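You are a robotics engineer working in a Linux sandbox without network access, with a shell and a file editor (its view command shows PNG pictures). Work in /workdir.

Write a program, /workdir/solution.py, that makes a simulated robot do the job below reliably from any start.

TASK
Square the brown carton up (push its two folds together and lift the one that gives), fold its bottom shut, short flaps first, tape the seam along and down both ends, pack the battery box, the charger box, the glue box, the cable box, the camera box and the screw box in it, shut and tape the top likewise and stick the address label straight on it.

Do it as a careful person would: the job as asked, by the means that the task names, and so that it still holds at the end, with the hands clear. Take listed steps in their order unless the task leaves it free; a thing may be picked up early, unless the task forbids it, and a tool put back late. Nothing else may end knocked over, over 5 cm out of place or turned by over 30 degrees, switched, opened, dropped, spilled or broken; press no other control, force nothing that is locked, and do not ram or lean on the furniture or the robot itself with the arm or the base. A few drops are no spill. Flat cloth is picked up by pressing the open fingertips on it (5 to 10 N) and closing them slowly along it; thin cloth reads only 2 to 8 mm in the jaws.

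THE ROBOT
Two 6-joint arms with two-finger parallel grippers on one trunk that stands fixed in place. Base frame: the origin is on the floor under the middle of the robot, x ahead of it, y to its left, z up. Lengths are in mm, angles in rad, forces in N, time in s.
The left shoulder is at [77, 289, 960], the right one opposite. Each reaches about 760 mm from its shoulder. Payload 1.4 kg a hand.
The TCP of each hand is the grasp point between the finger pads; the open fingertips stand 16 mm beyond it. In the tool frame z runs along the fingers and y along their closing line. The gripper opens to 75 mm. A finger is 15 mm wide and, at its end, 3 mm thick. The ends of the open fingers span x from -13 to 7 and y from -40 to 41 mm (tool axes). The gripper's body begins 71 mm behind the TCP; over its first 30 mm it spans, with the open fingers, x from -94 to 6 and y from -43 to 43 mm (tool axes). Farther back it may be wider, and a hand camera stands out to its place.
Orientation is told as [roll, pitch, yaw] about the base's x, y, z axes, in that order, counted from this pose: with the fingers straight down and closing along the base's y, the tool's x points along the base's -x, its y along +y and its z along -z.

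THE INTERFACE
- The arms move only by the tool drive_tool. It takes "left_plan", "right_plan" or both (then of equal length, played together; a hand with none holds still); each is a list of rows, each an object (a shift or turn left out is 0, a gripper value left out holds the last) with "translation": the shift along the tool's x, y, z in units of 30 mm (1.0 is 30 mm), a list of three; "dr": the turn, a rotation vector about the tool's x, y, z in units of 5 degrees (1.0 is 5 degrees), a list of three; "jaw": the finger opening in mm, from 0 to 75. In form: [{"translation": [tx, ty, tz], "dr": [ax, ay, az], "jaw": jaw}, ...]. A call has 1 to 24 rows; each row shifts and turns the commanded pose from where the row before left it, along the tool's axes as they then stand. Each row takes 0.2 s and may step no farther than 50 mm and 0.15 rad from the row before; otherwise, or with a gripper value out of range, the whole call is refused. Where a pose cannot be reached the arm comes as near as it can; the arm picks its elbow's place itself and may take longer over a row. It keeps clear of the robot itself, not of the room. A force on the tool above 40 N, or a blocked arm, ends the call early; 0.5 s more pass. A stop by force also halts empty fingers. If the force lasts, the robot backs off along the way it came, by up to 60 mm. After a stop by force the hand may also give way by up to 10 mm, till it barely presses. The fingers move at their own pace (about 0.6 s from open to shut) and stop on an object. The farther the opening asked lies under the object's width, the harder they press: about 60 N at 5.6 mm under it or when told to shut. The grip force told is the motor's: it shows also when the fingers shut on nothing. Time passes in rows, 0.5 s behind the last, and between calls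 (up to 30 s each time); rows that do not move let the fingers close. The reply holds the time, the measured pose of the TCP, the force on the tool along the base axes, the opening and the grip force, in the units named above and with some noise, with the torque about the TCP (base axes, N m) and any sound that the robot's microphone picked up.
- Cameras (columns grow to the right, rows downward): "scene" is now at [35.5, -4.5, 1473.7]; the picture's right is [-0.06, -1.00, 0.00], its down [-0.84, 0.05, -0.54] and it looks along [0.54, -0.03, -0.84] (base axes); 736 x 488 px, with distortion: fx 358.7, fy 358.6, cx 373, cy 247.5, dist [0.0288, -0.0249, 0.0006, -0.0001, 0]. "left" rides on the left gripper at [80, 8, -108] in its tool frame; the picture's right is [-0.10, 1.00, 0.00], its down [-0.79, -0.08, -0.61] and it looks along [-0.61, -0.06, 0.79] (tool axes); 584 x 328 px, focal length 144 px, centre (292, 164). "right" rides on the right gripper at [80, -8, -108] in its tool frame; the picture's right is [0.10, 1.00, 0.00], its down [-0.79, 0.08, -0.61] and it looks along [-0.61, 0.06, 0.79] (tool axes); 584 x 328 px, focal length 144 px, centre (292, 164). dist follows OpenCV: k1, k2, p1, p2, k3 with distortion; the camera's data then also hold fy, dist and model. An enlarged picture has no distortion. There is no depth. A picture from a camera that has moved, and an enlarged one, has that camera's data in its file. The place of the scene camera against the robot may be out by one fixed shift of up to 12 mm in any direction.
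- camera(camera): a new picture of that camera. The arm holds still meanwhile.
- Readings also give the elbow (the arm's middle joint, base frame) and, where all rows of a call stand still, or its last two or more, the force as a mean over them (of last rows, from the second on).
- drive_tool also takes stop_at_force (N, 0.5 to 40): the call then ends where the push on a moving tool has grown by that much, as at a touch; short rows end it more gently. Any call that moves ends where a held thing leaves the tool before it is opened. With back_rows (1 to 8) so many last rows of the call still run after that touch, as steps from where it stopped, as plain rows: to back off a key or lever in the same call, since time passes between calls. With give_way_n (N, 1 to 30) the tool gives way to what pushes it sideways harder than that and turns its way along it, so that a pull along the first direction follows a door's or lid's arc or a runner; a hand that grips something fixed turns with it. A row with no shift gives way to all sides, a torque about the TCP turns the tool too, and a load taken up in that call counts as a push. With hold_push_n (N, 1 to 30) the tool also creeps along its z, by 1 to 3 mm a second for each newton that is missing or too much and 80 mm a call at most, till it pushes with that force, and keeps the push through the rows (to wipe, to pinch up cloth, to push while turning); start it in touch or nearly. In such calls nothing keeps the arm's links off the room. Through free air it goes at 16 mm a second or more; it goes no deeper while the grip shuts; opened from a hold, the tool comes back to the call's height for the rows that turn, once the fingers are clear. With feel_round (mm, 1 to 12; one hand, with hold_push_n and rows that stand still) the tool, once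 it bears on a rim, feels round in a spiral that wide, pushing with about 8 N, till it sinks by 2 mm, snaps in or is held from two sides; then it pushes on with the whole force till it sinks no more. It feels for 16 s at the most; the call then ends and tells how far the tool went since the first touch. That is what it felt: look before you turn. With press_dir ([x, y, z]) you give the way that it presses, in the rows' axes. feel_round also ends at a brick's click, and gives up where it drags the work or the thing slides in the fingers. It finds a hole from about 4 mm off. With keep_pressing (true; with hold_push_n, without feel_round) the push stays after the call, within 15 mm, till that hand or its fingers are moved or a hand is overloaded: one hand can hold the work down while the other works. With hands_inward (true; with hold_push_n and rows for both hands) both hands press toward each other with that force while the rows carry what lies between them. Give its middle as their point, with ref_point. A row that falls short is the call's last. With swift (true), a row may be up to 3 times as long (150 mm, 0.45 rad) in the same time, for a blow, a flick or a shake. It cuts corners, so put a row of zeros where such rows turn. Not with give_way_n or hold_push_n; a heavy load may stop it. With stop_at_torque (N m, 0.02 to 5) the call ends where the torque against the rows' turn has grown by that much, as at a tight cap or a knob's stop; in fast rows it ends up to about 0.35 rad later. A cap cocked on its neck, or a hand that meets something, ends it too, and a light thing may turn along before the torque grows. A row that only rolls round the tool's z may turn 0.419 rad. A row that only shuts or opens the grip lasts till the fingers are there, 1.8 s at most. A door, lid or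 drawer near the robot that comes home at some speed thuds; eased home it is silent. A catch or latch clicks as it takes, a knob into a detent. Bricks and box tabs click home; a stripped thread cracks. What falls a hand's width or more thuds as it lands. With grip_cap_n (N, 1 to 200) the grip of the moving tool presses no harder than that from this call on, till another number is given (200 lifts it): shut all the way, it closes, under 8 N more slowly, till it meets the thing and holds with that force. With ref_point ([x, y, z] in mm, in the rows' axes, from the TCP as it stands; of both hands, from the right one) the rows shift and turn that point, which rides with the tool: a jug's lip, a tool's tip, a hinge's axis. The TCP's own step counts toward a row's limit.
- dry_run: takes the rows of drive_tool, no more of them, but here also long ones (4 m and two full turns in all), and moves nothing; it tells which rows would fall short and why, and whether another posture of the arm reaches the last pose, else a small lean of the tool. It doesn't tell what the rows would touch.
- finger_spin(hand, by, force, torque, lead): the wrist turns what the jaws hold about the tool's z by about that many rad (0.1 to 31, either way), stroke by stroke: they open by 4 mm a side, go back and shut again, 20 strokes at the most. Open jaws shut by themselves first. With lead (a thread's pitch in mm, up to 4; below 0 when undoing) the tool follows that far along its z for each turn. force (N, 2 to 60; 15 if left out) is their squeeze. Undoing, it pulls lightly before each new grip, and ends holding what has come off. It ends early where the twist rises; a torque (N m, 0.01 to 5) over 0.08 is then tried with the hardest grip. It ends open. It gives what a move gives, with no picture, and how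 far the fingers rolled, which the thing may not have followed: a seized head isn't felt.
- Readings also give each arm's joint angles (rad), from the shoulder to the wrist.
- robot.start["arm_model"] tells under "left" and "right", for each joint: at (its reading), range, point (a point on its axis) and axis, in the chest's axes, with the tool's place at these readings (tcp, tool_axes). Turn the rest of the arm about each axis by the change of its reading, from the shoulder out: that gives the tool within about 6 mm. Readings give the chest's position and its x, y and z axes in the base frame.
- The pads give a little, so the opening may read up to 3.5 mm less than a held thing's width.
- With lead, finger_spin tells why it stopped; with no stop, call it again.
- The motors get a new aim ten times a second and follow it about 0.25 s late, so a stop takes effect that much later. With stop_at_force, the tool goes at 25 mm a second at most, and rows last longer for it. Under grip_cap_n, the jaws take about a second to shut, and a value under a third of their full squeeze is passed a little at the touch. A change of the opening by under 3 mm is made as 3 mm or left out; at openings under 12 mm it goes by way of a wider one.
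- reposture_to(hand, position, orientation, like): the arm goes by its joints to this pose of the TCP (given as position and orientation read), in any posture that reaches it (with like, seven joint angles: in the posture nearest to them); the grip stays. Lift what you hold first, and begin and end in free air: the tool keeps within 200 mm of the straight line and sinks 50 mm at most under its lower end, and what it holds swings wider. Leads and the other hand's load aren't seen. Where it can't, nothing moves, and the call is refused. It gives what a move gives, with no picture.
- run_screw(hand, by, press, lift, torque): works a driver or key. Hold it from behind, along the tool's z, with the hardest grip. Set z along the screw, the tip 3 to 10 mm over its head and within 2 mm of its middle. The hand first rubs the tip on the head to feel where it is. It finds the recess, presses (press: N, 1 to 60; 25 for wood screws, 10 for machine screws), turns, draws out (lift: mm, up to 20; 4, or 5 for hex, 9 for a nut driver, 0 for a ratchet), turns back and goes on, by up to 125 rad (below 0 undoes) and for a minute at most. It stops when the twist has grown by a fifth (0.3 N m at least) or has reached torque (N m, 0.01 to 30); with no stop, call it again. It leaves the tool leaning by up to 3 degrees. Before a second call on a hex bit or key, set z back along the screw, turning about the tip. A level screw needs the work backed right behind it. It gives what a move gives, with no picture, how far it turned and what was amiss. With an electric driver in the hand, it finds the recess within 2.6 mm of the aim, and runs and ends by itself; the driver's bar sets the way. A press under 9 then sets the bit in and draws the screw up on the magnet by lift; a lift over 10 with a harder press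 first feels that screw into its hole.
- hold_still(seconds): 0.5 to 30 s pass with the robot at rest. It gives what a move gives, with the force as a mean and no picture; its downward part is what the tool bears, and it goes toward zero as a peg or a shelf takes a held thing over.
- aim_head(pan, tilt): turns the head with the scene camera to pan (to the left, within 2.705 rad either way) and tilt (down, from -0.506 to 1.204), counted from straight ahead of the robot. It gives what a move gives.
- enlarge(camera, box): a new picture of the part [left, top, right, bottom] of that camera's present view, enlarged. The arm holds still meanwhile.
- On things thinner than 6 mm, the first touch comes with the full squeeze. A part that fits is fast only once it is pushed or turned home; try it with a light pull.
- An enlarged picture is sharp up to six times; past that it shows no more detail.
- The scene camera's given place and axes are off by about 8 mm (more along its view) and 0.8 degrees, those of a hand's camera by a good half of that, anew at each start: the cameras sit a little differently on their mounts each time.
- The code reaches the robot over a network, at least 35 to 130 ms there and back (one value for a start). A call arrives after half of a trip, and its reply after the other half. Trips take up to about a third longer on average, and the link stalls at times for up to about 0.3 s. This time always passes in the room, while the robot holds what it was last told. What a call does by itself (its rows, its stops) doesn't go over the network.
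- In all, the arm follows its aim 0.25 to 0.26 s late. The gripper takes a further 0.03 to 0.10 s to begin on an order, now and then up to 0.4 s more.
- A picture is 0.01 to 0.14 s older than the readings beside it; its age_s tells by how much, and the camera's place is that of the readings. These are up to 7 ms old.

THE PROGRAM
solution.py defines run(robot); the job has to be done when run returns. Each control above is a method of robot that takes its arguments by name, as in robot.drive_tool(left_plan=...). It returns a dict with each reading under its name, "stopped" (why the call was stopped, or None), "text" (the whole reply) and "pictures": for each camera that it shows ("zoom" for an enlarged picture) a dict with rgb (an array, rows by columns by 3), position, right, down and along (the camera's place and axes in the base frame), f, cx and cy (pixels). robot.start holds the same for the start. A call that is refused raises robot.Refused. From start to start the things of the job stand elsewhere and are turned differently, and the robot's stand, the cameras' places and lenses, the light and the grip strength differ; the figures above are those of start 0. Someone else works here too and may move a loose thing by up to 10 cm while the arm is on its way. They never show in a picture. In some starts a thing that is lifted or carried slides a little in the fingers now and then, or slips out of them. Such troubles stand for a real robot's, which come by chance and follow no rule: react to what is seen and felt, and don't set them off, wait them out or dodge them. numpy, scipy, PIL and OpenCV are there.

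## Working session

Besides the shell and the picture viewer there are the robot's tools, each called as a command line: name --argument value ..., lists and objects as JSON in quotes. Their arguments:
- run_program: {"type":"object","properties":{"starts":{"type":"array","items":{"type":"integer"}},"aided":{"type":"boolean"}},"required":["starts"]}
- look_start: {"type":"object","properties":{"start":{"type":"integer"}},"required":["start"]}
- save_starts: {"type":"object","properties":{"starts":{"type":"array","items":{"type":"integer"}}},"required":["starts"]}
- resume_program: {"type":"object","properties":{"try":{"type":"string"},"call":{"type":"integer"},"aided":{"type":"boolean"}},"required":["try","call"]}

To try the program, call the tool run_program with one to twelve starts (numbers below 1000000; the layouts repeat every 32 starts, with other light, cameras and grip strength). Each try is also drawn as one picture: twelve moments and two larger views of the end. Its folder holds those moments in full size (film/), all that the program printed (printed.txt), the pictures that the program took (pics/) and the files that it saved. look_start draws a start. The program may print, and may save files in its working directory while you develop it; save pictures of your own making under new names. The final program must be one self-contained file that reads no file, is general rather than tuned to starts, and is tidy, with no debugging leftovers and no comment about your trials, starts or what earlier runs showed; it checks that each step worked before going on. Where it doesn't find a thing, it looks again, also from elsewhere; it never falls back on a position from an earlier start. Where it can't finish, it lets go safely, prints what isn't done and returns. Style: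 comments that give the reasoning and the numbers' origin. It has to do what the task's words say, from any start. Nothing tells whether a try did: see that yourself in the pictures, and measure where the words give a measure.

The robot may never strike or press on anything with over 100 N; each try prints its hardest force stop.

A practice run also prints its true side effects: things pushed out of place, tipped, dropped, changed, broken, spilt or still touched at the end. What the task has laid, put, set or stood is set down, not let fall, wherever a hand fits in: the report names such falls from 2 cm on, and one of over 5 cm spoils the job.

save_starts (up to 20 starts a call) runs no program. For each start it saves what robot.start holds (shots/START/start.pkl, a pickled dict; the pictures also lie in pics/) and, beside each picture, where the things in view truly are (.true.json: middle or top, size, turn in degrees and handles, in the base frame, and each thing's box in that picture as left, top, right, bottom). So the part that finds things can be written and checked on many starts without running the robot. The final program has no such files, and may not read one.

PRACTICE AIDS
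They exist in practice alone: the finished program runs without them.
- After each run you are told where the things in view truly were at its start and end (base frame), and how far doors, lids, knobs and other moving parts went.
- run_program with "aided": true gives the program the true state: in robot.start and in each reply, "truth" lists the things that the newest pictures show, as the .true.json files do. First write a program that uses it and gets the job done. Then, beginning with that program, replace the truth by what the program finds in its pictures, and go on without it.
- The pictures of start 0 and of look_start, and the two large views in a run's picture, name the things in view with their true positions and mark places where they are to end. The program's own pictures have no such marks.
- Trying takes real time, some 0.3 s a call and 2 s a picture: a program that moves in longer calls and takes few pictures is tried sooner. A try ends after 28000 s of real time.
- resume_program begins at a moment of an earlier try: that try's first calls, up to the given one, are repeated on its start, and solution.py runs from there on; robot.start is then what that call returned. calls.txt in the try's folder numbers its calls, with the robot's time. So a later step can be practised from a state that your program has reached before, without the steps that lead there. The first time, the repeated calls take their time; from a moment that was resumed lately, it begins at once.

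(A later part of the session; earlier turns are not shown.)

```bash
cd /workdir && sed -n 296,440p src/job.py
```

```text
        self.raise_wall(place, (105, 120, 135, 148), table)
        arms.hold(8)
        self.raise_wall(place, (135, 120, 105, 90, 75, 60), table, 0)
        arms.shift("right", K @ vec(0, -50, 20))
        arms.line("left", arms.goal("left"), push=0 * Z, rows=3)
        arms.shift("left", K @ vec(-20, 0, 35), step=10)
        self.expect(WALLS, 88)

    def square_up(self):
        for _ in range(4):
            if self.carton[WALLS] < 25:
                self.expect(WALLS, 2)
                self.lay_ready()
            self.square_once()
            self.arms.arm["left"].point = TIP
            self.check_carton(*(np.r_[self.carton[:3], walls, self.carton[4:]] for walls in (55, 5)))
            if self.carton[WALLS] > 85:
                self.plan.keep_out = self.plan.keep_out_when_square
                return
        raise Failed("the walls spring back")

    # ---- moving the carton

    def carry(self, way_from):
        """Both fingertips squeeze the end walls and take the carton through the stops that way_from gives."""
        arms, way = self.arms, way_from(self.carton)
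        leans, mark = self.plan.pokes(way, self.scene.blocks("carton"))
        if mark < -0.6:
            raise Failed("the hands cannot get at the carton's ends")

        def go(stop, off=0.0, squeeze=0.0, effort=lambda hand: 0, **options):
            arms.together(lambda hand: poke_pose(hand, stop, leans[hand], off),
                          lambda hand: turn(Z, stop[1]) @ Y * -SIDE[hand] * squeeze + effort(hand), **options)

        def share(last, stop, hand):
            """Each hand bears half the weight in the air, and half the friction, a third of that, on the table."""
            half = (CARTON_WEIGHT + BOX_WEIGHT * len(self.packed)) / 2
            if way[1][0][2] > way[0][0][2] + 1:
                return half * Z * (stop is not way[-1])
            return half / 3 * unit(poke_pose(hand, stop, leans[hand])[0] - poke_pose(hand, last, leans[hand])[0])

        for hand in HANDS:
            self.scene.go(hand, poke_pose(hand, way[0], leans[hand], 40), jaw=0)
        if not self.scene.locate("carton", [self.scene.look(hand) for hand in HANDS], (8, 8, 3, 3), play=15):
            raise Failed("the carton is not where it was")
        way = way_from(self.carton)
        go(way[0], 17)
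        arms.settle(*HANDS, within=2, tries=2)
        go(way[0], 2, step=5)
        go(way[0], squeeze=squeeze_for(way), rows=4)
        if abs(np.linalg.norm(arms.spot("left") - arms.spot("right")) - 2 * (HALF_LONG + CARD)) > 15:
            raise Failed("the fingertips are not on the end walls")
        for last, stop in zip(way, way[1:]):
            go(stop, squeeze=squeeze_for(way), effort=functools.partial(share, last, stop), step=10, swing=3)
        go(way[-1], rows=4)
        go(way[-1], 40, step=8)

    def move_to(self, place):
        for _ in range(3):
            if distance(self.carton, place) < 14:
                return
            self.carry(lambda start: moving_way(start, place, self.tipped))
            self.expect(slice(3), place)
            self.check_carton()
        raise Failed("the carton does not go where it should")

    def tip_till(self, tipped):
        self.check_carton()
        for _ in range(5):
            if self.tipped == tipped:
                return
            self.move_to(self.plan.tipping)
            before = self.carton
            self.carry(lambda start: tipping_way(start, self.plan.tipping, self.tipped))
            self.expect([0, 1, 2, TIPPED], (*self.plan.tipping, self.tipped + 1))
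            self.check_carton(before)
        raise Failed("the carton does not tip over")

    # ---- flaps

    def fold(self, pose_of, normal_of, angles, force, most):
        """Both fingertips follow their flaps; each pushes the harder the more its flap lags."""
        arms, forces = self.arms, both(lambda hand: force)
        for last, angle in zip(angles, angles[1:]):
            for via in ((last + angle) / 2, angle, angle):
                arms.follow(both(lambda hand: [pose_of(hand, via), pose_of(hand, angle)]), step=9,
                            push=both(lambda hand: forces[hand] * normal_of(hand, angle)))
                lags = both(lambda hand: arms.lag(hand) @ normal_of(hand, angle))
                forces = both(lambda hand: np.clip(forces[hand] + 0.2 * lags[hand], 1, most))
                if max(lags.values()) < 8:
                    break
            if max(lags.values()) > 25:
                raise Failed("a flap does not give")

    def come_to_flaps(self, pose_of, normal_of, angle):
        for hand in HANDS:
            self.scene.go(hand, shifted(pose_of(hand, angle, 18), 35 * Z), jaw=0)
        self.confirm_carton()
        self.arms.together(lambda hand: pose_of(hand, angle, 18), step=12)
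        self.arms.settle(*HANDS, within=2.5, tries=2)
        self.arms.together(lambda hand: pose_of(hand, angle), lambda hand: 2 * normal_of(hand, angle), step=6)

    def fold_short_flaps(self):
        """They stay shut only after they have been bent far in and held there."""
        arms, place, top, entries = self.arms, self.carton[:3], TOP[self.tipped], self.flaps(short=True)

        def pose_of(hand, angle, off=3.0):
            return short_flap_pose(hand, place, top, angle, off)

        def normal_of(hand, angle):
            return turn(Z, place[2]) @ vec(0, -SIDE[hand] * cos(angle), -sin(angle))

        first = min(0, *self.carton[entries])
        self.come_to_flaps(pose_of, normal_of, first)
        self.fold(pose_of, normal_of, (first, 20, 40, 60, 90, 120, 140, 155), 3, 4)
        arms.hold(4)
        arms.follow(both(lambda hand: [pose_of(hand, angle) for angle in (130, 100, 70, 50)]), push=both(lambda hand: 0 * Z), step=10)
        arms.together(lambda hand: shifted(arms.goal(hand), 75 * Z - 30 * normal_of(hand, 0)), step=20)
        self.expect(entries, 88)
        self.check_carton()

    def crease_long_flaps(self):
        """Held shut for a while, they spring back to about 53 degrees: near enough for one hand to shut both."""
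        arms, place, top, entries = self.arms, self.carton[:3], TOP[self.tipped], self.flaps(short=False)

        def pose_of(hand, angle, off=3.0):
            return long_flap_pose(hand, place, top, angle, off)

        def normal_of(hand, angle):
            return turn(Z, place[2]) @ vec(SIDE[hand] * cos(angle), 0, -sin(angle))

        first = min(self.carton[entries]) - 3
        self.come_to_flaps(pose_of, normal_of, first)
        self.fold(pose_of, normal_of, np.linspace(first, 90, 7), 5, 8)
        arms.together(lambda hand: pose_of(hand, 90), lambda hand: -9 * Z, rows=2)
        arms.hold(7)
        away = both(lambda hand: turn(Z, place[2]) @ Y * SIDE[hand])
        arms.together(lambda hand: pose_of(hand, 90), lambda hand: 0 * Z, rows=2)
        arms.follow(both(lambda hand: [pose_of(hand, 70), pose_of(hand, 50, 8), pose_of(hand, 30, 15),
                                       shifted(pose_of(hand, 30, 15), 150 * away[hand] + 30 * Z)]), step=12)
        self.expect(entries, 53)
        self.check_carton()
        if min(self.carton[entries]) < 30:
            raise Failed("a long flap springs back too far")
```

```bash
cd /workdir && cat src/plan.py src/room.py
```

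```text
# ---------------------------------------------------------------- where to work

# The carton slides at about a third of the force that holds it down, and the tape needs 5 N on its walls.
LEDGE_PUSH, HOLD_PUSH = vec(2, 0, -10), vec(0, 0, -18)


class Plan:
    """The work places. Each is the one nearest to a handy spot at which all the poses of its step are in reach and
    clear of the fixtures. keep_out is the space that the steps need, as balls; loose things must leave it."""

    def __init__(self, scene):
        self.scene, self.near = scene, scene.world["table"][0][0]
        self.fixtures, self.keep_out = scene.fixtures(), np.zeros((0, 4))
        flat, handy = scene.world["carton"][:3], vec(np.clip(self.near + 110, 400, 430), -50, 0)
        xs, ys = range(340, 461, 15), range(-5, -171, -15)
        self.tipping = self.choose(places_near(handy, xs, ys, [0]), self.tipping_needs)
        # Both arms reach a seam only when it runs slantwise, from far right to near left.
        self.taping = self.choose(places_near(vec(430, -105, 44), range(400, 451, 10), range(-75, -136, -10), (41, 44, 47)), self.taping_needs)
        self.packing = self.choose([self.tipping] + places_near(self.tipping, xs, ys, [0]), self.packing_needs)
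        self.keep_out_when_square = self.keep_out
        options = places_near(flat, range(425, 561, 15), range(-60, -261, -20), (-8, 0, 8, 16))
        self.squaring = self.choose([flat] + options if abs(flat[2]) < 20 else options, self.squaring_needs)
        self.drag_route(flat)

    def choose(self, places, needs):
        """needs gives what the carton covers, a first rating and the poses, each with its push and its load."""
        best = -math.inf

        def rating(place):
            nonlocal best
            covered, mark, poses = needs(place)
            mark = min(mark, gap(covered, self.fixtures) / 12)
            for hand, pose, push, carried in poses if mark > best else ():
                mark = min(mark, self.scene.room(hand, pose, self.fixtures, push, carried=carried))
                if mark <= best:
                    break
            best = max(best, mark)
            return mark

        place, _ = best_of(places, rating)
        covered, _, poses = needs(place)
        self.keep_out = np.vstack([self.keep_out, covered, *(arm_balls(hand, pose, 0, carried) for hand, pose, _, carried in poses)])
        self.keep_out = self.keep_out[self.keep_out[:, 2] - self.keep_out[:, 3] < TABLE + 75]
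        return place

    def support(self, place, least):
        """The rating of a place that must be at least so far from the table's near edge."""
        return (place[0] - self.near - least) / 15

    def pokes(self, way, blocks):
        """For each hand the lean with which it can follow these stops, and the worse of the two ratings."""
        tips = way[-1][2] > 0
        leans = [(forward, inward) for inward in (42, 36, 50, 58) for forward in ((70, 64, 76, 58) if tips else (40, 55, 65, 25, 10))]

        def rating(hand, lean):
            mark = math.inf
            for stop, off in ((way[0], 40), (way[-1], 40), (way[0], 0), (way[len(way) // 2], 0), (way[-1], 0)):
                push = turn(Z, stop[1]) @ Y * -SIDE[hand] * (0 if off else squeeze_for(way))
                mark = min(mark, self.scene.room(hand, poke_pose(hand, stop, lean, off), blocks, push))
                if mark < -1:
                    break
            return mark

        found = both(lambda hand: best_of(leans, functools.partial(rating, hand)))
        return both(lambda hand: found[hand][0]), min(mark for _, mark in found.values())

    def poking(self, way):
        leans, _ = self.pokes(way, self.fixtures)
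        for hand, stop, off in itertools.product(HANDS, (way[0], way[-1]), (0, 40)):
            yield hand, poke_pose(hand, stop, leans[hand], off), turn(Z, stop[1]) @ Y * -SIDE[hand] * (0 if off else squeeze_for(way)), EMPTY

    @staticmethod
    def folding(place, top):
        for hand in HANDS:
            for angle, off in ((0, 18), (90, 3)):
                for pose_of in (short_flap_pose, long_flap_pose):
                    yield hand, shifted(pose_of(hand, place, top, angle, off), (0 if angle else 35) * Z), (0, 0, 0), EMPTY

    def squaring_needs(self, place):
        def poses():
            yield "left", ledge_pose(place, -150, TABLE), (0, 0, -3), EMPTY
            yield "left", ledge_pose(place, -129, TABLE + CARD), LEDGE_PUSH, EMPTY
            for angle in (0, 30, 148):
                yield "right", lifting_pose(place, angle), (0, 0, 0), EMPTY
            yield "right", shifted(lifting_pose(place, 0), -20 * Y), (0, 0, 0), EMPTY
            yield from self.poking(moving_way(place, self.tipping, 0))
        return flat_footprint(place, HALF_LONG + 70), self.support(place, 150), poses()

    def tipping_needs(self, place):
        def poses():
            yield from self.folding(place, TOP[1])
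            for tipped in (0, 1):
                yield from self.poking(tipping_way(place, place, tipped))
        return footprint(place, (-148, 148), (-126, 126)), self.support(place, 50), poses()

    def taping_needs(self, place):
        """The roller pushes the carton along by up to 25 mm, so the last wall may stand at 160."""
        held = gun_in_hand(np.zeros(6))
        leaving = ((160, 10, -55), (160, -54, -58), (205, -58, -25), (205, 55, -25))

        def poses():
            for tipped, top in TOP.items():
                for along, up, pitch in ((-165, -55, 25), (-130, 12, 25), *leaving):
                    yield "right", taping_pose(place, held, along, top + up, pitch), (0, 0, 0), gun_balls(held)
                for pose_of, above in ((straddle_pose, 75), (pin_pose, 30)):
                    yield "left", pose_of(place, top, 0), HOLD_PUSH, EMPTY
                    yield "left", pose_of(place, top, above), (0, 0, 0), EMPTY
                yield from self.poking(moving_way(self.tipping, place, tipped))

        # The robot keeps its arms 25 mm farther apart than their balls need; the gun may come 10 mm into them.
        pinning, between = arm_balls("left", pin_pose(place, TOP[1], 0), 0), math.inf
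        for pose in (taping_pose(place, held, along, TOP[1] + up, pitch) for along, up, pitch in leaving):
            between = min(between, gap_between(pinning, arm_balls("right", pose, 22)) - 25, gap_between(pinning, gun_balls(compose(pose, held))) + 10)
        covered = np.vstack([footprint((*place[:2], yaw), (-92, 92), (-126, 150)) for yaw in (0, place[2] / 2, place[2])])
        return covered, min(self.support(place, 65), between / 12), poses()

    def packing_needs(self, place):
        def poses():
            yield from self.folding(place, TOP[3])
            yield "left", entry_pose(place, 24), (0, 0, 0), EMPTY
            for name in BOXES:
                yield "left", packing_pose(place, name, grasps_for(name, upright=True)[0]), (0, 0, 0), EMPTY
        return footprint(place, (-92, 92), (-126, 126)), self.support(place, 40), poses()

    def label_grasp(self, place):
        """The roll and lean with which the left hand gets at the label past the shut carton, and their rating."""
        label, carton = self.scene.world["label"], (*on_table(place, MIDDLE[3]), vec(HALF_WIDE, HALF_LONG, HALF_HIGH) + CARD)
        return best_of([(roll, lean) for lean in (55, 65, 45, 75) for roll in (90, -90)], lambda grasp: min(
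            *(self.scene.room("left", label_pose(label, along, LABEL_HEIGHT, *grasp), [carton], jaw=26) for along in (-95, LABEL_GRIP)),
            *(self.scene.room("left", label_pose(label_spot(place), along, TOP[3] + up, grasp[0]), []) for along, up in ((-11, 110), (-85, 8)))))

    def labelling_needs(self, place):
        def poses():
            yield "right", dab_pose(label_spot(place), -42, 22), (0, 0, -4), EMPTY
            yield "right", dab_pose(label_spot(place), 42, 22, 40), (0, 0, 0), EMPTY
            yield from self.poking(moving_way(self.taping, place, 3))
        return footprint(place, (-92, 92), (-126, 126)), min(self.support(place, 65), self.label_grasp(place)[1]), poses()

    def drag_route(self, start):
        """Where the flat carton is dragged to: straight to the squaring place, or by way of one other."""
        end, blocks = self.squaring, self.fixtures + STAND
        if distance(start, end) < 1:
            return []
        least = min(10, *(gap(flat_footprint(place), blocks) for place in (start, end)))

        def swept(stops):
            return [flat_between(a, b, t) for a, b in zip([start] + stops, stops) for t in np.linspace(0, 1, 2 + int(distance(a, b) / 30))]

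        def rating(stops):
            return min(min(1.3 + (gap(flat_footprint(place), blocks) - least) / 10, (local(place, 0, -HALF_WIDE, 0)[0] - self.near - 80) / 15)
                       for place in swept(stops))

        halfway = flat_between(start, end, 0.5)
        detours = places_near(halfway, halfway[0] + np.arange(-90, 31, 30), halfway[1] + np.arange(-120, 61, 30), (start[2], halfway[2], end[2]))
        stops, _ = best_of([[end]] + [[via, end] for via in detours], rating)
        self.keep_out = np.vstack([self.keep_out, *map(flat_footprint, swept(stops))])
        return stops

    def grasp_room(self, name, state, grasp, blocks):
        """The rating of a grasp on a thing at this place, with the fingers open, and of the pose above it."""
        hand, pose = hand_for(name), compose(frame_of(name, state), grasp)
        jaw = width_in(name, grasp) + 14
        mark = self.scene.room(hand, pose, blocks, jaw=jaw, carried=EMPTY)
        return mark if mark < -1 else min(mark, self.scene.room(hand, shifted(pose, 55 * Z), blocks, jaw=jaw, carried=EMPTY))

    def out_of_the_way(self, name, state):
        """The rating of a place for a box or the gun: below 0 in the way of the work, 0.3 or more outside it, the
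        more the better it can be taken upright when its turn comes."""
        mark = gap(self.keep_out, [self.scene.block_of(name, state)]) / 8
        if mark < 0.3:
            return mark - 0.3
        standing = (*on_table(self.packing, TABLE + 95), vec(HALF_WIDE + 8, HALF_LONG + 8, 95))
        blocks = self.scene.blocks(name, "carton") + [standing]
        return np.clip(0.5 + best_of(grasps_for(name, upright=True), lambda grasp: self.grasp_room(name, state, grasp, blocks))[1], 0.3, mark)

    def parking(self, name, grasp):
        """The best place for a thing that will be held with this grasp, and its rating."""
        (near, right), (_, left) = self.scene.world["table"]
        state, others = self.scene.world[name], self.scene.blocks(name)
        if name == "gun":
            options = places_near(state, np.arange(near + 60, 690, 30), np.arange(max(right + 110, -760), -330, 30), range(-10, 101, 15))
        else:
            # Filling up from the near left corner leaves the most room for the rest.
            corner = vec(near, min(left, 480), 0)
            options = places_near(corner, np.arange(near + 35, 560, 15), np.arange(corner[1] - 30, 0, -15), [0])
            options = [option + (0, 0, yaw) for option in options for yaw in (0, 180, -90, 90, -45, 135)]

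        def rating(option):
            middle, K, half = self.scene.block_of(name, option)
            extent = np.abs(K) @ half
            mark = 1.0 if name == "gun" else min(option[0] - extent[0] - near, left - option[1] - extent[1]) / 8
            if mark >= 0:
                mark = min(mark, (gap(footprint(option, (-half[0], half[0]), (-half[1], half[1])), others) - 12) / 10)
            if mark >= 0:
                mark = min(mark, self.grasp_room(name, option, grasp, others))
            return mark - 100 if mark < 0 else min(mark, self.out_of_the_way(name, option))

        return best_of(options, rating)


# ---------------------------------------------------------------- keeping clear

# A finger as balls (x, y from its pad, z, radius), then the gripper's body and the camera on its stalk.
FINGER_BALLS = np.array([(-8, 1, 12, 4), (2, 1, 12, 4), (-20, 3, -15, 6), (0, 3, -15, 6), (-55, 8, -55, 8), (-3, 8, -55, 8), (-35, 25, -55, 8)])
BODY_BALLS = np.array([(-44 + r * cos(a), 0.85 * r * sin(a), z, 12) for z, r in ((-81, 38), (-100, 38), (-135, 28), (-166, 25)) for a in range(0, 360, 45)]
                      + [(30, 0, -112, 10), (55, 0, -112, 10), (83, 0, -112, 22)])
# The robot's own stand and the post of its head, as far as the robot keeps its arms off them.
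STAND = [(vec(0, 0, 429), np.eye(3), vec(158, 430, 429)), (vec(-60, 0, 1100), np.eye(3), vec(40, 40, 400))]
TABLE_TOP = vec(600, 0, TABLE - 50), np.eye(3), vec(420, 1100, 50)


def tip_at(point, R, tip=TIP):
    return point - R @ tip, R


def local(place, *point):
    """A point given ahead of and left of a place (x, y, yaw), and by its height over the floor."""
    return vec(place[0], place[1], 0) + turn(Z, place[2]) @ vec(*point)


def cuboid(shape, K):
    """Middle, axes and half sizes of the block with these axes that holds the shape."""
    corners = np.vstack([points for _, points in shape]) @ K
    return K @ (corners.max(0) + corners.min(0)) / 2, K, np.ptp(corners, axis=0) / 2


def arm_balls(hand, pose, width, carried=EMPTY):
    """Balls (x, y, z, radius) that cover the hand, what it carries, and the arm."""
    finger = FINGER_BALLS + (0, width / 2, 0, 0)
    balls = np.vstack([finger, finger * (1, -1, 1, 1), BODY_BALLS, carried])
    balls[:, :3] = balls[:, :3] @ pose[1].T + pose[0]
    q = joints_for(hand, *pose)
    if q is None:
        return balls
    swung, fore = from_rotvec(-SIDE[hand] * q[0] * Z), q[1] + q[2] - FORE_BEND
    upper, forearm = (length * swung @ vec(math.sin(angle), 0, math.cos(angle)) for length, angle in ((UPPER, q[1]), (FORE, fore)))
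    elbow, wrist = vec(60, 300 * SIDE[hand], 960) + 20 * swung @ X + upper, pose[0] - pose[1] @ TCP_FROM_WRIST
    links = [(*(elbow - upper * t), 50) for t in (0.25, 0.5, 0.75, 1)] + [(*(elbow + forearm * t), 50 - 10 * t) for t in (0, 0.25, 0.5, 0.75, 1)]
    # The wrist's motor juts out square to the last link.
    motor = np.cross(wrist - elbow - forearm, swung @ Y) / WRIST_LINK
    return np.vstack([balls, links, (*wrist, 40), (*(wrist + 36 * motor), 30), (*(wrist + 66 * motor), 32)])


def gap(balls, blocks):
    """The least distance between any ball and any block; negative where they overlap."""
    least = 1000.0
    for middle, K, half in blocks:
        beyond = np.abs((balls[:, :3] - middle) @ K) - half
        least = min(least, (np.linalg.norm(np.maximum(beyond, 0), axis=1) + np.minimum(beyond.max(1), 0) - balls[:, 3]).min())
    return least


def gap_between(balls, others):
    return (np.linalg.norm(balls[:, None, :3] - others[:, :3], axis=2) - balls[:, 3:] - others[:, 3]).min()


def footprint(place, ahead, left):
    """Balls just over the table that fill these two ranges, ahead of and left of a place."""
    spans = [np.linspace(low + 10, high - 10, int((high - low) / 22) + 1) for low, high in (ahead, left)]
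    points = np.array([(a, b, TABLE + 12) for a in spans[0] for b in spans[1]])
    return np.column_stack([points @ turn(Z, place[2]).T + vec(*place[:2], 0), np.full(len(points), 10.0)])


def best_of(options, rating):
    """The first option that is rated 1 or more, else the best one; and its rating."""
    best = (None, -math.inf)
    for option in options:
        mark = rating(option)
        if mark > best[1]:
            best = option, mark
        if mark >= 1:
            break
    return best


def places_near(place, xs, ys, yaws):
    """A grid of places, those nearest to the given one first; a degree counts like 3 mm."""
    return sorted((vec(*option) for option in itertools.product(xs, ys, yaws)), key=lambda option: distance(option, place))


def distance(a, b):
    return math.hypot(a[0] - b[0], a[1] - b[1], 3 * wrap(a[2] - b[2]))
```

```bash
cd /workdir && cat src/scene.py src/things.py
```

```text
# ---------------------------------------------------------------- what is where

# Here the arms are out of the scene camera's way.
REST = both(lambda hand: (vec(150, 540 * SIDE[hand], 1000), leaning(60 * SIDE[hand], 0, 0)))
# Pan and tilt of the head: the first shows the whole table, the others are for a second look.
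HEAD = ((-0.15, 1.0), (0.2, 1.0), (-0.5, 0.95))
# Fingertip places and leanings from which the left hand looks at the table (mirrored for the right one).
# They turn every joint far enough to tell its zero from the others'.
SURVEY = (((330, 260, 900), (-20, 0, 0, 0)), ((400, 130, 880), (-30, 5, 0, -70)), ((400, 60, 900), (-35, 10, 0, 70)),
          ((430, -20, 900), (-45, 25, 25, 0)), ((350, 120, 900), (-30, 10, -35, 20)), ((450, 60, 930), (-40, 65, 0, 90)),
          ((280, 120, 900), (-45, -12, 0, -30)), ((400, 80, 900), (0, 20, -42, 0)))
# A thing counts as seen when this share of its outline lies on edges of the right colour.
SEEN = 0.5


class Scene:
    """What is known about the things on the table, and moves that keep clear of them."""

    def __init__(self, robot, arms):
        self.robot, self.arms, self.grey = robot, arms, {}
        self.world = {key: np.zeros(len(spread)) for key, spread in ERRORS.items()}
        self.world.update({name: np.zeros(3) for name in ("gun", *BOXES)}, slip=np.zeros(6),
                          label=vec(0, 0, 0, LABEL_HEIGHT), carton=vec(0, 0, 0, 2, *[0] * 9))
        self.on_table, self.feeder, self.overview = set(), None, None

    def look(self, camera, box=None):
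        if box is None:
            picture = self.robot.camera(camera=camera)["pictures"][camera]
        else:
            picture = self.robot.enlarge(camera=camera, box=box)["pictures"]["zoom"]
        view = View(picture, camera, self.arms.reply)
        # The cameras keep their exposure, so the table's grey is measured once.
        if camera not in self.grey:
            self.grey[camera] = view.table_grey(self.world)
        view.balance(self.grey[camera])
        if camera == "scene":
            view.hide(np.vstack([arm_balls(hand, self.arms.pose(hand), self.arms.width(hand)) for hand in HANDS]), self.world)
        return view

    def look_closer(self, *names):
        """An enlarged scene picture of these things, with 20 px to spare around them."""
        self.overview.q = both(lambda hand: read_joints(self.arms.reply, hand))
        corners = np.vstack([points for name in names for _, points in self.overview.shape(name, self.world)])
        pixels, size = self.overview.pixels(corners, self.world), vec(*self.overview.light.shape[::-1])
        half = size / 2 * np.clip(((np.ptp(pixels, axis=0) + 40) / size).max(), 0.2, 1)
        middle = np.clip((pixels.min(0) + pixels.max(0)) / 2, half, size - half)
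        return self.look("scene", [int(edge) for edge in (*(middle - half), *(middle + half))])

    def aim(self, pan, tilt):
        self.robot.aim_head(pan=pan, tilt=tilt)
        self.overview = self.look("scene")

    def locate(self, name, views, spread=(15, 15, 8), play=25):
        """Correct a thing's state from these views. False, with the state as it was, if it is not there."""
        before = self.world[name]
        if fit(self.world, views, [name], {name: spread}, (play, 10, 4)) > SEEN:
            return True
        self.world[name] = before
        return False

    def seek(self, name, fresh=True):
        """Seek a flat thing on the whole table, if need be with the head turned elsewhere."""
        for aim in HEAD:
            fresh = fresh or aim != HEAD[0]
            if fresh:
                self.aim(*aim)
            place, score = search(self.overview, self.world, name, (self.on_table | {"board"}) - {name})
            self.world[name] = np.r_[place, self.world[name][3:]]
            found = score > 0.3 and self.locate(name, [self.look_closer(name) if fresh else self.overview], (25, 25, 12), 40)
            if found:
                break
        if aim != HEAD[0]:
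            self.aim(*HEAD[0])
        self.on_table = self.on_table | {name} if found else self.on_table - {name}
        return found

    def find(self, name, fresh=True):
        if not self.seek(name, fresh):
            raise Failed(f"the {name} is not in sight")

    def turn_right_way_round(self, view):
        """The flat carton's upper layer has a dark slot 170 mm from its left fold and 240 from its right one."""
        state = self.world["carton"]

        def darkness(y):
            line = [[local(state, x, y + across, TABLE + 13) for across in range(-9, 10)] for x in (-120, -100, -80, 80, 100, 120)]
            return -np.nanmean(np.min(lookup(view.light, view.pixels(np.array(line), self.world)), axis=1))

        if darkness(-HALF_LONG) > darkness(HALF_LONG - 2 * HALF_WIDE):
            self.world["carton"] = np.r_[local(state, 0, -2 * HALF_WIDE, 0)[:2], wrap(state[2] + 180), state[3:]]

    def survey(self):
        """Find everything, then let both hands look at it: one fit of all the pictures gives the things' places
        together with the errors of the cameras and the arms."""
        world, marks = self.world, ["carton", *BOXES]
        self.rest()
        self.aim(*HEAD[0])
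        world["table"] = find_table(self.overview, world)
        world["board"] = find_board(self.overview, world)
        for name in ("gun", "carton", "label", *BOXES):
            self.find(name, fresh=False)
        self.feeder = world["label"][:3]
        views = [self.look_closer("carton", "gun"), self.look_closer("label", *BOXES)]
        self.turn_right_way_round(views[0])
        for hand in HANDS:
            own, mirror = [], vec(SIDE[hand], 1, SIDE[hand], SIDE[hand])
            for (x, y, z), lean in SURVEY:
                self.go(hand, tip_at(vec(x, y if hand == "left" else -y - 80, z), leaning(*mirror * lean)))
                own.append(self.look(hand))
            self.rest(hand)
            fit(world, own, marks + ["fingers"], {key: ERRORS[key] for key in (hand, hand + " camera")}, (40, 20, 10))
            views += own
        if fit(world, views, marks + ["fingers"], {**ERRORS, **dict.fromkeys(marks, (30, 30, 10))}, (8, 5, 3)) < 0.6:
            raise Failed("the cameras do not agree on where the things are")
        for hand in HANDS:
            self.arms.arm[hand].calibrate(world[hand])
        world["table"], world["board"] = find_table(self.overview, world), find_board(self.overview, world)
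        if not (self.locate("gun", views[:1]) and self.locate("label", views[1:2])):
            raise Failed("the tape gun or the label is not where it was first seen")
        self.feeder = world["label"][:3]

    def fixtures(self):
        """The blocks that stay: the board, made thick, and the feeder with the label that juts from it."""
        if self.feeder is None:
            return []
        middle, K, half = cuboid(shape_of("board", *self.world["board"]), turn(Z, self.world["board"][2]) @ turn(Y, BOARD_LEAN))
        return [(middle + 40 * K[:, 0], K, half + 40 * X), (local(self.feeder, 14, 0, TABLE + 38), turn(Z, self.feeder[2]), vec(72, 60, 38))]

    def block_of(self, name, state=None):
        state = self.world[name] if state is None else state
        if name in BOXES:
            return (*on_table(state, TABLE + BOXES[name][2] / 2), vec(*BOXES[name]) / 2)
        if name == "gun":
            return (*on_table(state, GUN_HEIGHT), vec(155, 64, 29))
        return cuboid(shape_of(name, *state), turn(Z, state[2]))

    def blocks(self, *but):
        return self.fixtures() + [self.block_of(name) for name in self.on_table - {"label", *but}]

    def room(self, hand, pose, blocks, push=(0, 0, 0), jaw=0.0, carried=None):
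        """1 or more where a pose is well within reach and clear of the blocks, below 0 where it cannot be taken.
        The robot tests its stand against the command, which lies beyond the pose by the bend of the joints."""
        arm = self.arms.arm[hand]
        q = arm.joints(*pose)
        if slack(q) < 0:
            return slack(q) / 0.1
        q = q + arm.bend(q, vec(*push))
        return min(slack(q) / 0.1, gap(arm_balls(hand, pose_for(hand, q), jaw), STAND) / 12,
                   gap(arm_balls(hand, pose, jaw, arm.carried if carried is None else carried), blocks) / 12)

    def go(self, hand, pose, jaw=None, but=()):
        """A free move: straight in the joints if that is clear, else raised, else drawn in toward the shoulder."""
        arms, arm = self.arms, self.arms.arm[hand]
        start, end, drawn_in = arm.q, arm.joints(*pose), arm.joints(*REST[hand])
        if slack(end) < 0:
            raise Failed(f"the {hand} hand cannot reach {np.round(pose[0])}")
        other = HANDS[hand == "left"]
        other_arm = arm_balls(other, arms.goal(other), arms.width(other), arms.arm[other].carried)
        blocks, width = self.blocks(*but) + STAND + [TABLE_TOP], max(arms.width(hand), jaw or 0)
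        pace = 0.6 if len(arm.carried) else 1.0

        def raised(q, by):
            return np.clip(q + vec(0, -by, 0, by, 0, 0), np.minimum(q, LOW + 0.05), np.maximum(q, HIGH - 0.05))

        def rating(route):
            path = [arm.goal] + arms.arc(hand, route, 0.6)
            gaps = np.array([min(gap(balls, blocks), gap_between(balls, other_arm) - 20)
                             for balls in (arm_balls(hand, step, width, arm.carried) for step in path)])
            # 20 mm are wanted, except near an end that has less itself.
            steps = np.arange(len(path))
            return 1.2 + (gaps - np.minimum(20, np.minimum(gaps[0] + 4 * steps, gaps[-1] + 4 * steps[::-1]))).min() / 10

        routes = [[start, end]] + [[start, raised(start, a), raised(end, b), end]
                                   for a, b in ((0, 0.15), (0.15, 0), (0.15, 0.15), (0, 0.3), (0.3, 0), (0.3, 0.3), (0.5, 0.5))]
        routes += [[start, raised(start, a), np.r_[start[0], drawn_in[1:]], np.r_[end[0], drawn_in[1:]], raised(end, a), end] for a in (0.2, 0.4)]
        route, mark = best_of(routes, rating)
        if mark < -1.5:
            raise Failed(f"the {hand} hand has no clear way to {np.round(pose[0])}")
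        arm.trim[:] = 0
        arms.play({hand: arms.arc(hand, route, pace)}, jaw=None if jaw is None else {hand: jaw}, push={hand: np.zeros(3)})

    def rest(self, *hands):
        for hand in hands or HANDS:
            if apart(self.arms.goal(hand), REST[hand])[0] > 30 or self.arms.width(hand) > 5:
                self.go(hand, REST[hand], jaw=0)

    def see_carton(self, *others):
        """Look at the standing carton. If it is not as expected, seek it at the middle of the brown patch, turned
        either way, and also in the other given states."""
        state = self.world["carton"]
        spread = (15, 15, 8, 6, *np.where(state[4:12] == 90, 3, 12))
        if self.locate("carton", [self.look_closer("carton")], spread):
            return
        self.aim(*HEAD[0])
        brown = patches(from_above(self.overview, self.world, self.overview.likeliest("card"), TABLE + 90) > 0.5, 150 ** 2)
        found = []
        for guess, turned in itertools.product((state, *others) if brown else (), range(-45, 46, 15)):
            trial = {**self.world, "carton": np.r_[brown[0].mean(0), guess[2] + turned, guess[3:]]}
            found.append((fit(trial, [self.overview], ["carton"], {"carton": (50, 50, 12, 25, *spread[4:])}, (60, 25, 10, 4)), trial["carton"]))
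        self.world["carton"] = max(found, key=lambda pair: pair[0], default=(0, state))[1]
        if not self.locate("carton", [self.look_closer("carton")], spread):
            self.world["carton"] = state
            raise Failed("the carton is not in sight as it should be")

    def sees_inside(self, name):
        """Whether the left hand, over the open carton, sees that box's colour on 6 square cm of its inside."""
        view = self.look("left")
        spots = np.array([[local(self.world["carton"], a, b, TABLE + 30) for a in range(-80, 81, 3)] for b in range(-110, 111, 3)])
        like = lookup(view.likeliest(material_of(name)).astype(np.float32), view.pixels(spots, self.world))
        return np.sum(like > 0.4) * 3 ** 2 > 600

    def sees_tape(self, top):
        """Whether the card is redder in the middle than beside it, all along the seam and down both end walls. The
        tape's ratio of red to green is 8 to 23 % above the card's."""
        place, from_head = self.world["carton"], self.look_closer("carton")
        self.go("right", peering_pose(place, top))
        from_hand = self.look("right")
        self.rest("right")

        def redness(view, stations, *asides):
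            points = np.array([[local(place, aside, *station) for aside in asides] for station in stations])
            return lookup(np.log((view.rgb[..., 0] + 1) / (view.rgb[..., 1] + 1)), view.pixels(points, self.world)).mean(1)

        seam = [(along, top) for along in range(-100, 101, 25)]
        near, far = ([(end * (HALF_LONG + CARD), top - down) for down in (18, 32)] for end in (1, -1))
        more = np.concatenate([redness(*seen, -11, -7, 7, 11) - redness(*seen, -60, -45, 45, 60) for seen in ((from_head, seam + near), (from_hand, far))])
        self.dbg = more
        return bool(np.all(more > 0.04))


# ---------------------------------------------------------------- the things' shapes

CORNERS = np.array(list(itertools.product((0, 1), repeat=3)), float)
# Length, width and height, in the order of packing.
BOXES = {"battery": (88, 52, 18), "charger": (72, 46, 34), "glue": (104, 30, 26),
         "cable": (84, 44, 24), "camera": (56, 42, 22), "screw": (58, 38, 20)}
# The carton: half its inner length and width, half a wall's height, flap length and card thickness.
HALF_LONG, HALF_WIDE, HALF_HIGH, FLAP, CARD = 120.0, 85.0, 51.0, 86.0, 3.6
# Height of the walls' middle when it rests on a long wall, the open top flaps, the other wall, the bottom.
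MIDDLE = TABLE + vec(HALF_WIDE + CARD, HALF_HIGH + FLAP - 1, HALF_WIDE + CARD, HALF_HIGH + 1.5)
# Height of the shut flaps when the carton is upside down, and when it is upright.
TOP = {tipped: MIDDLE[tipped] + HALF_HIGH + 3 for tipped in (1, 3)}
WALLS, TIPPED = 3, 12
CARTON_WEIGHT, BOX_WEIGHT = 1.5, 0.8
BOARD, BOARD_LEAN = (420.0, 297.0), 25.0
# The label juts 24 mm from its feeder; the fingertips take the first 12.
LABEL, LABEL_HEIGHT, LABEL_GRIP = (114.0, 76.0), 815.0, -45.0
# The tape gun, seen from above with the handle toward -x, from the middle of its bounding box.
ROLL, ROLL_RADIUS, HUB_RADIUS, ROLLER, HANDLE_Y = vec(36.5, 10, 0), 53.5, 37.0, vec(142.5, -49, 0), -17.0
GUN_HEIGHT, GUN_WEIGHT, GUN_BALANCE = TABLE + 29, 4.4, vec(20, 0, 0)
# Tool poses in the gun's frame. Only with the camera toward the gun's head does the arm reach the whole seam.
CARRY_GRIP = vec(-70, HANDLE_Y, 0), leaning(0, 0, 0)
TAPE_GRIP = vec(-55, HANDLE_Y, 0), leaning(0, 0, 0, 180)


def block(low, high):
    return np.asarray(low, float) + CORNERS * np.subtract(high, low)


def on_table(state, height):
    """The pose of a thing whose state begins with x, y and yaw."""
    return vec(state[0], state[1], height), turn(Z, state[2])


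def placed(parts, pose):
    return [part @ pose[1].T + pose[0] for part in parts]


def material_of(box):
    return "white" if box == "charger" else box


def box_shape(name, state):
    """The white box shows against the table by its bright top alone, the others by their colour."""
    (length, width, height), material = BOXES[name], material_of(name)
    foot = height if material == "white" else 0
    part = block((-length / 2, -width / 2, foot), (length / 2, width / 2, height))
    return [(material, p) for p in placed([part], on_table(state, TABLE))]


def label_shape(state):
    """The state is x, y, yaw and height."""
    half = vec(*LABEL, 0) / 2
    return [("white", p) for p in placed([block(-half, half)], on_table(state, state[3]))]


def board_shape(state):
    half = BOARD[0] / 2
    foot, K = on_table(state, TABLE)
    return [("white", p) for p in placed([block((0, -half, 0), (3, half, BOARD[1]))], (foot, K @ turn(Y, BOARD_LEAN)))]


def gun_shape(pose):
    ring = np.array([(cos(a), sin(a), 0) for a in range(0, 360, 12)])
    roll, hub = np.vstack([ROLL + ROLL_RADIUS * ring + z * Z for z in (-24.5, 24.5)]), ROLL + HUB_RADIUS * ring + 24.5 * Z
    handle = block((-150, HANDLE_Y - 9.6, -16), (-22, HANDLE_Y + 9.6, 13.5))
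    return list(zip(("tape", "red", "red"), placed([roll, hub, handle], pose)))


def finger_shape(pose):
    """The shut fingers as their own camera sees them: half widths along the tool's z, on the side toward it."""
    rungs = np.array([[(7, y, z), (7, -y, z)] for y, z in ((1.2, 10.1), (6.2, -16.5), (22.9, -56.7))])
    return [("black", p) for p in placed([np.vstack(rungs[:2]), np.vstack(rungs[1:])], pose)]


def carton_shape(state):
    """The state is x, y, yaw, the angle of the walls (0 flat, 90 square) and the flaps' angles (0 open,
    90 shut): left, back, right and front at the bottom, then at the top. The carton begins lying on its
    front wall, bottom toward -x; the last entry tells how often it has been tipped away from the robot."""
    tipped = round(state[TIPPED])
    lean = 2 * HALF_WIDE * vec(0, -cos(state[3]), sin(state[3]))
    hinges = [vec(0, HALF_LONG, -HALF_WIDE), vec(0, HALF_LONG, -HALF_WIDE) + lean,
              vec(0, -HALF_LONG, -HALF_WIDE) + lean, vec(0, -HALF_LONG, -HALF_WIDE)]
    parts = []
    for side in range(4):
        start, run = hinges[side], hinges[(side + 1) % 4] - hinges[side]
        along = unit(run)
        out, high = np.cross(along, X), HALF_HIGH - (4 if side % 2 == 0 else 0)
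        parts.append(start - high * X + CORNERS @ [2 * high * X, run, CARD * out])
        for end, angle in ((-1, state[4 + side]), (1, state[8 + side])):
            edge, face = end * cos(angle) * X - sin(angle) * out, end * sin(angle) * X + cos(angle) * out
            root = start + 3 * along + end * high * X + CARD / 2 * (out - face)
            parts.append(root + CORNERS @ [FLAP * edge, run - 6 * along, CARD * face])
    middle, K = on_table(state, MIDDLE[tipped])
    return [("card", p) for p in placed(parts, (middle, K @ turn(Y, 90 * tipped)))]


@functools.lru_cache(64)
def shape_of(name, *state):
    if name in BOXES:
        return box_shape(name, state)
    if name == "gun":
        return gun_shape(on_table(state, GUN_HEIGHT))
    return {"carton": carton_shape, "label": label_shape, "board": board_shape}[name](state)
```

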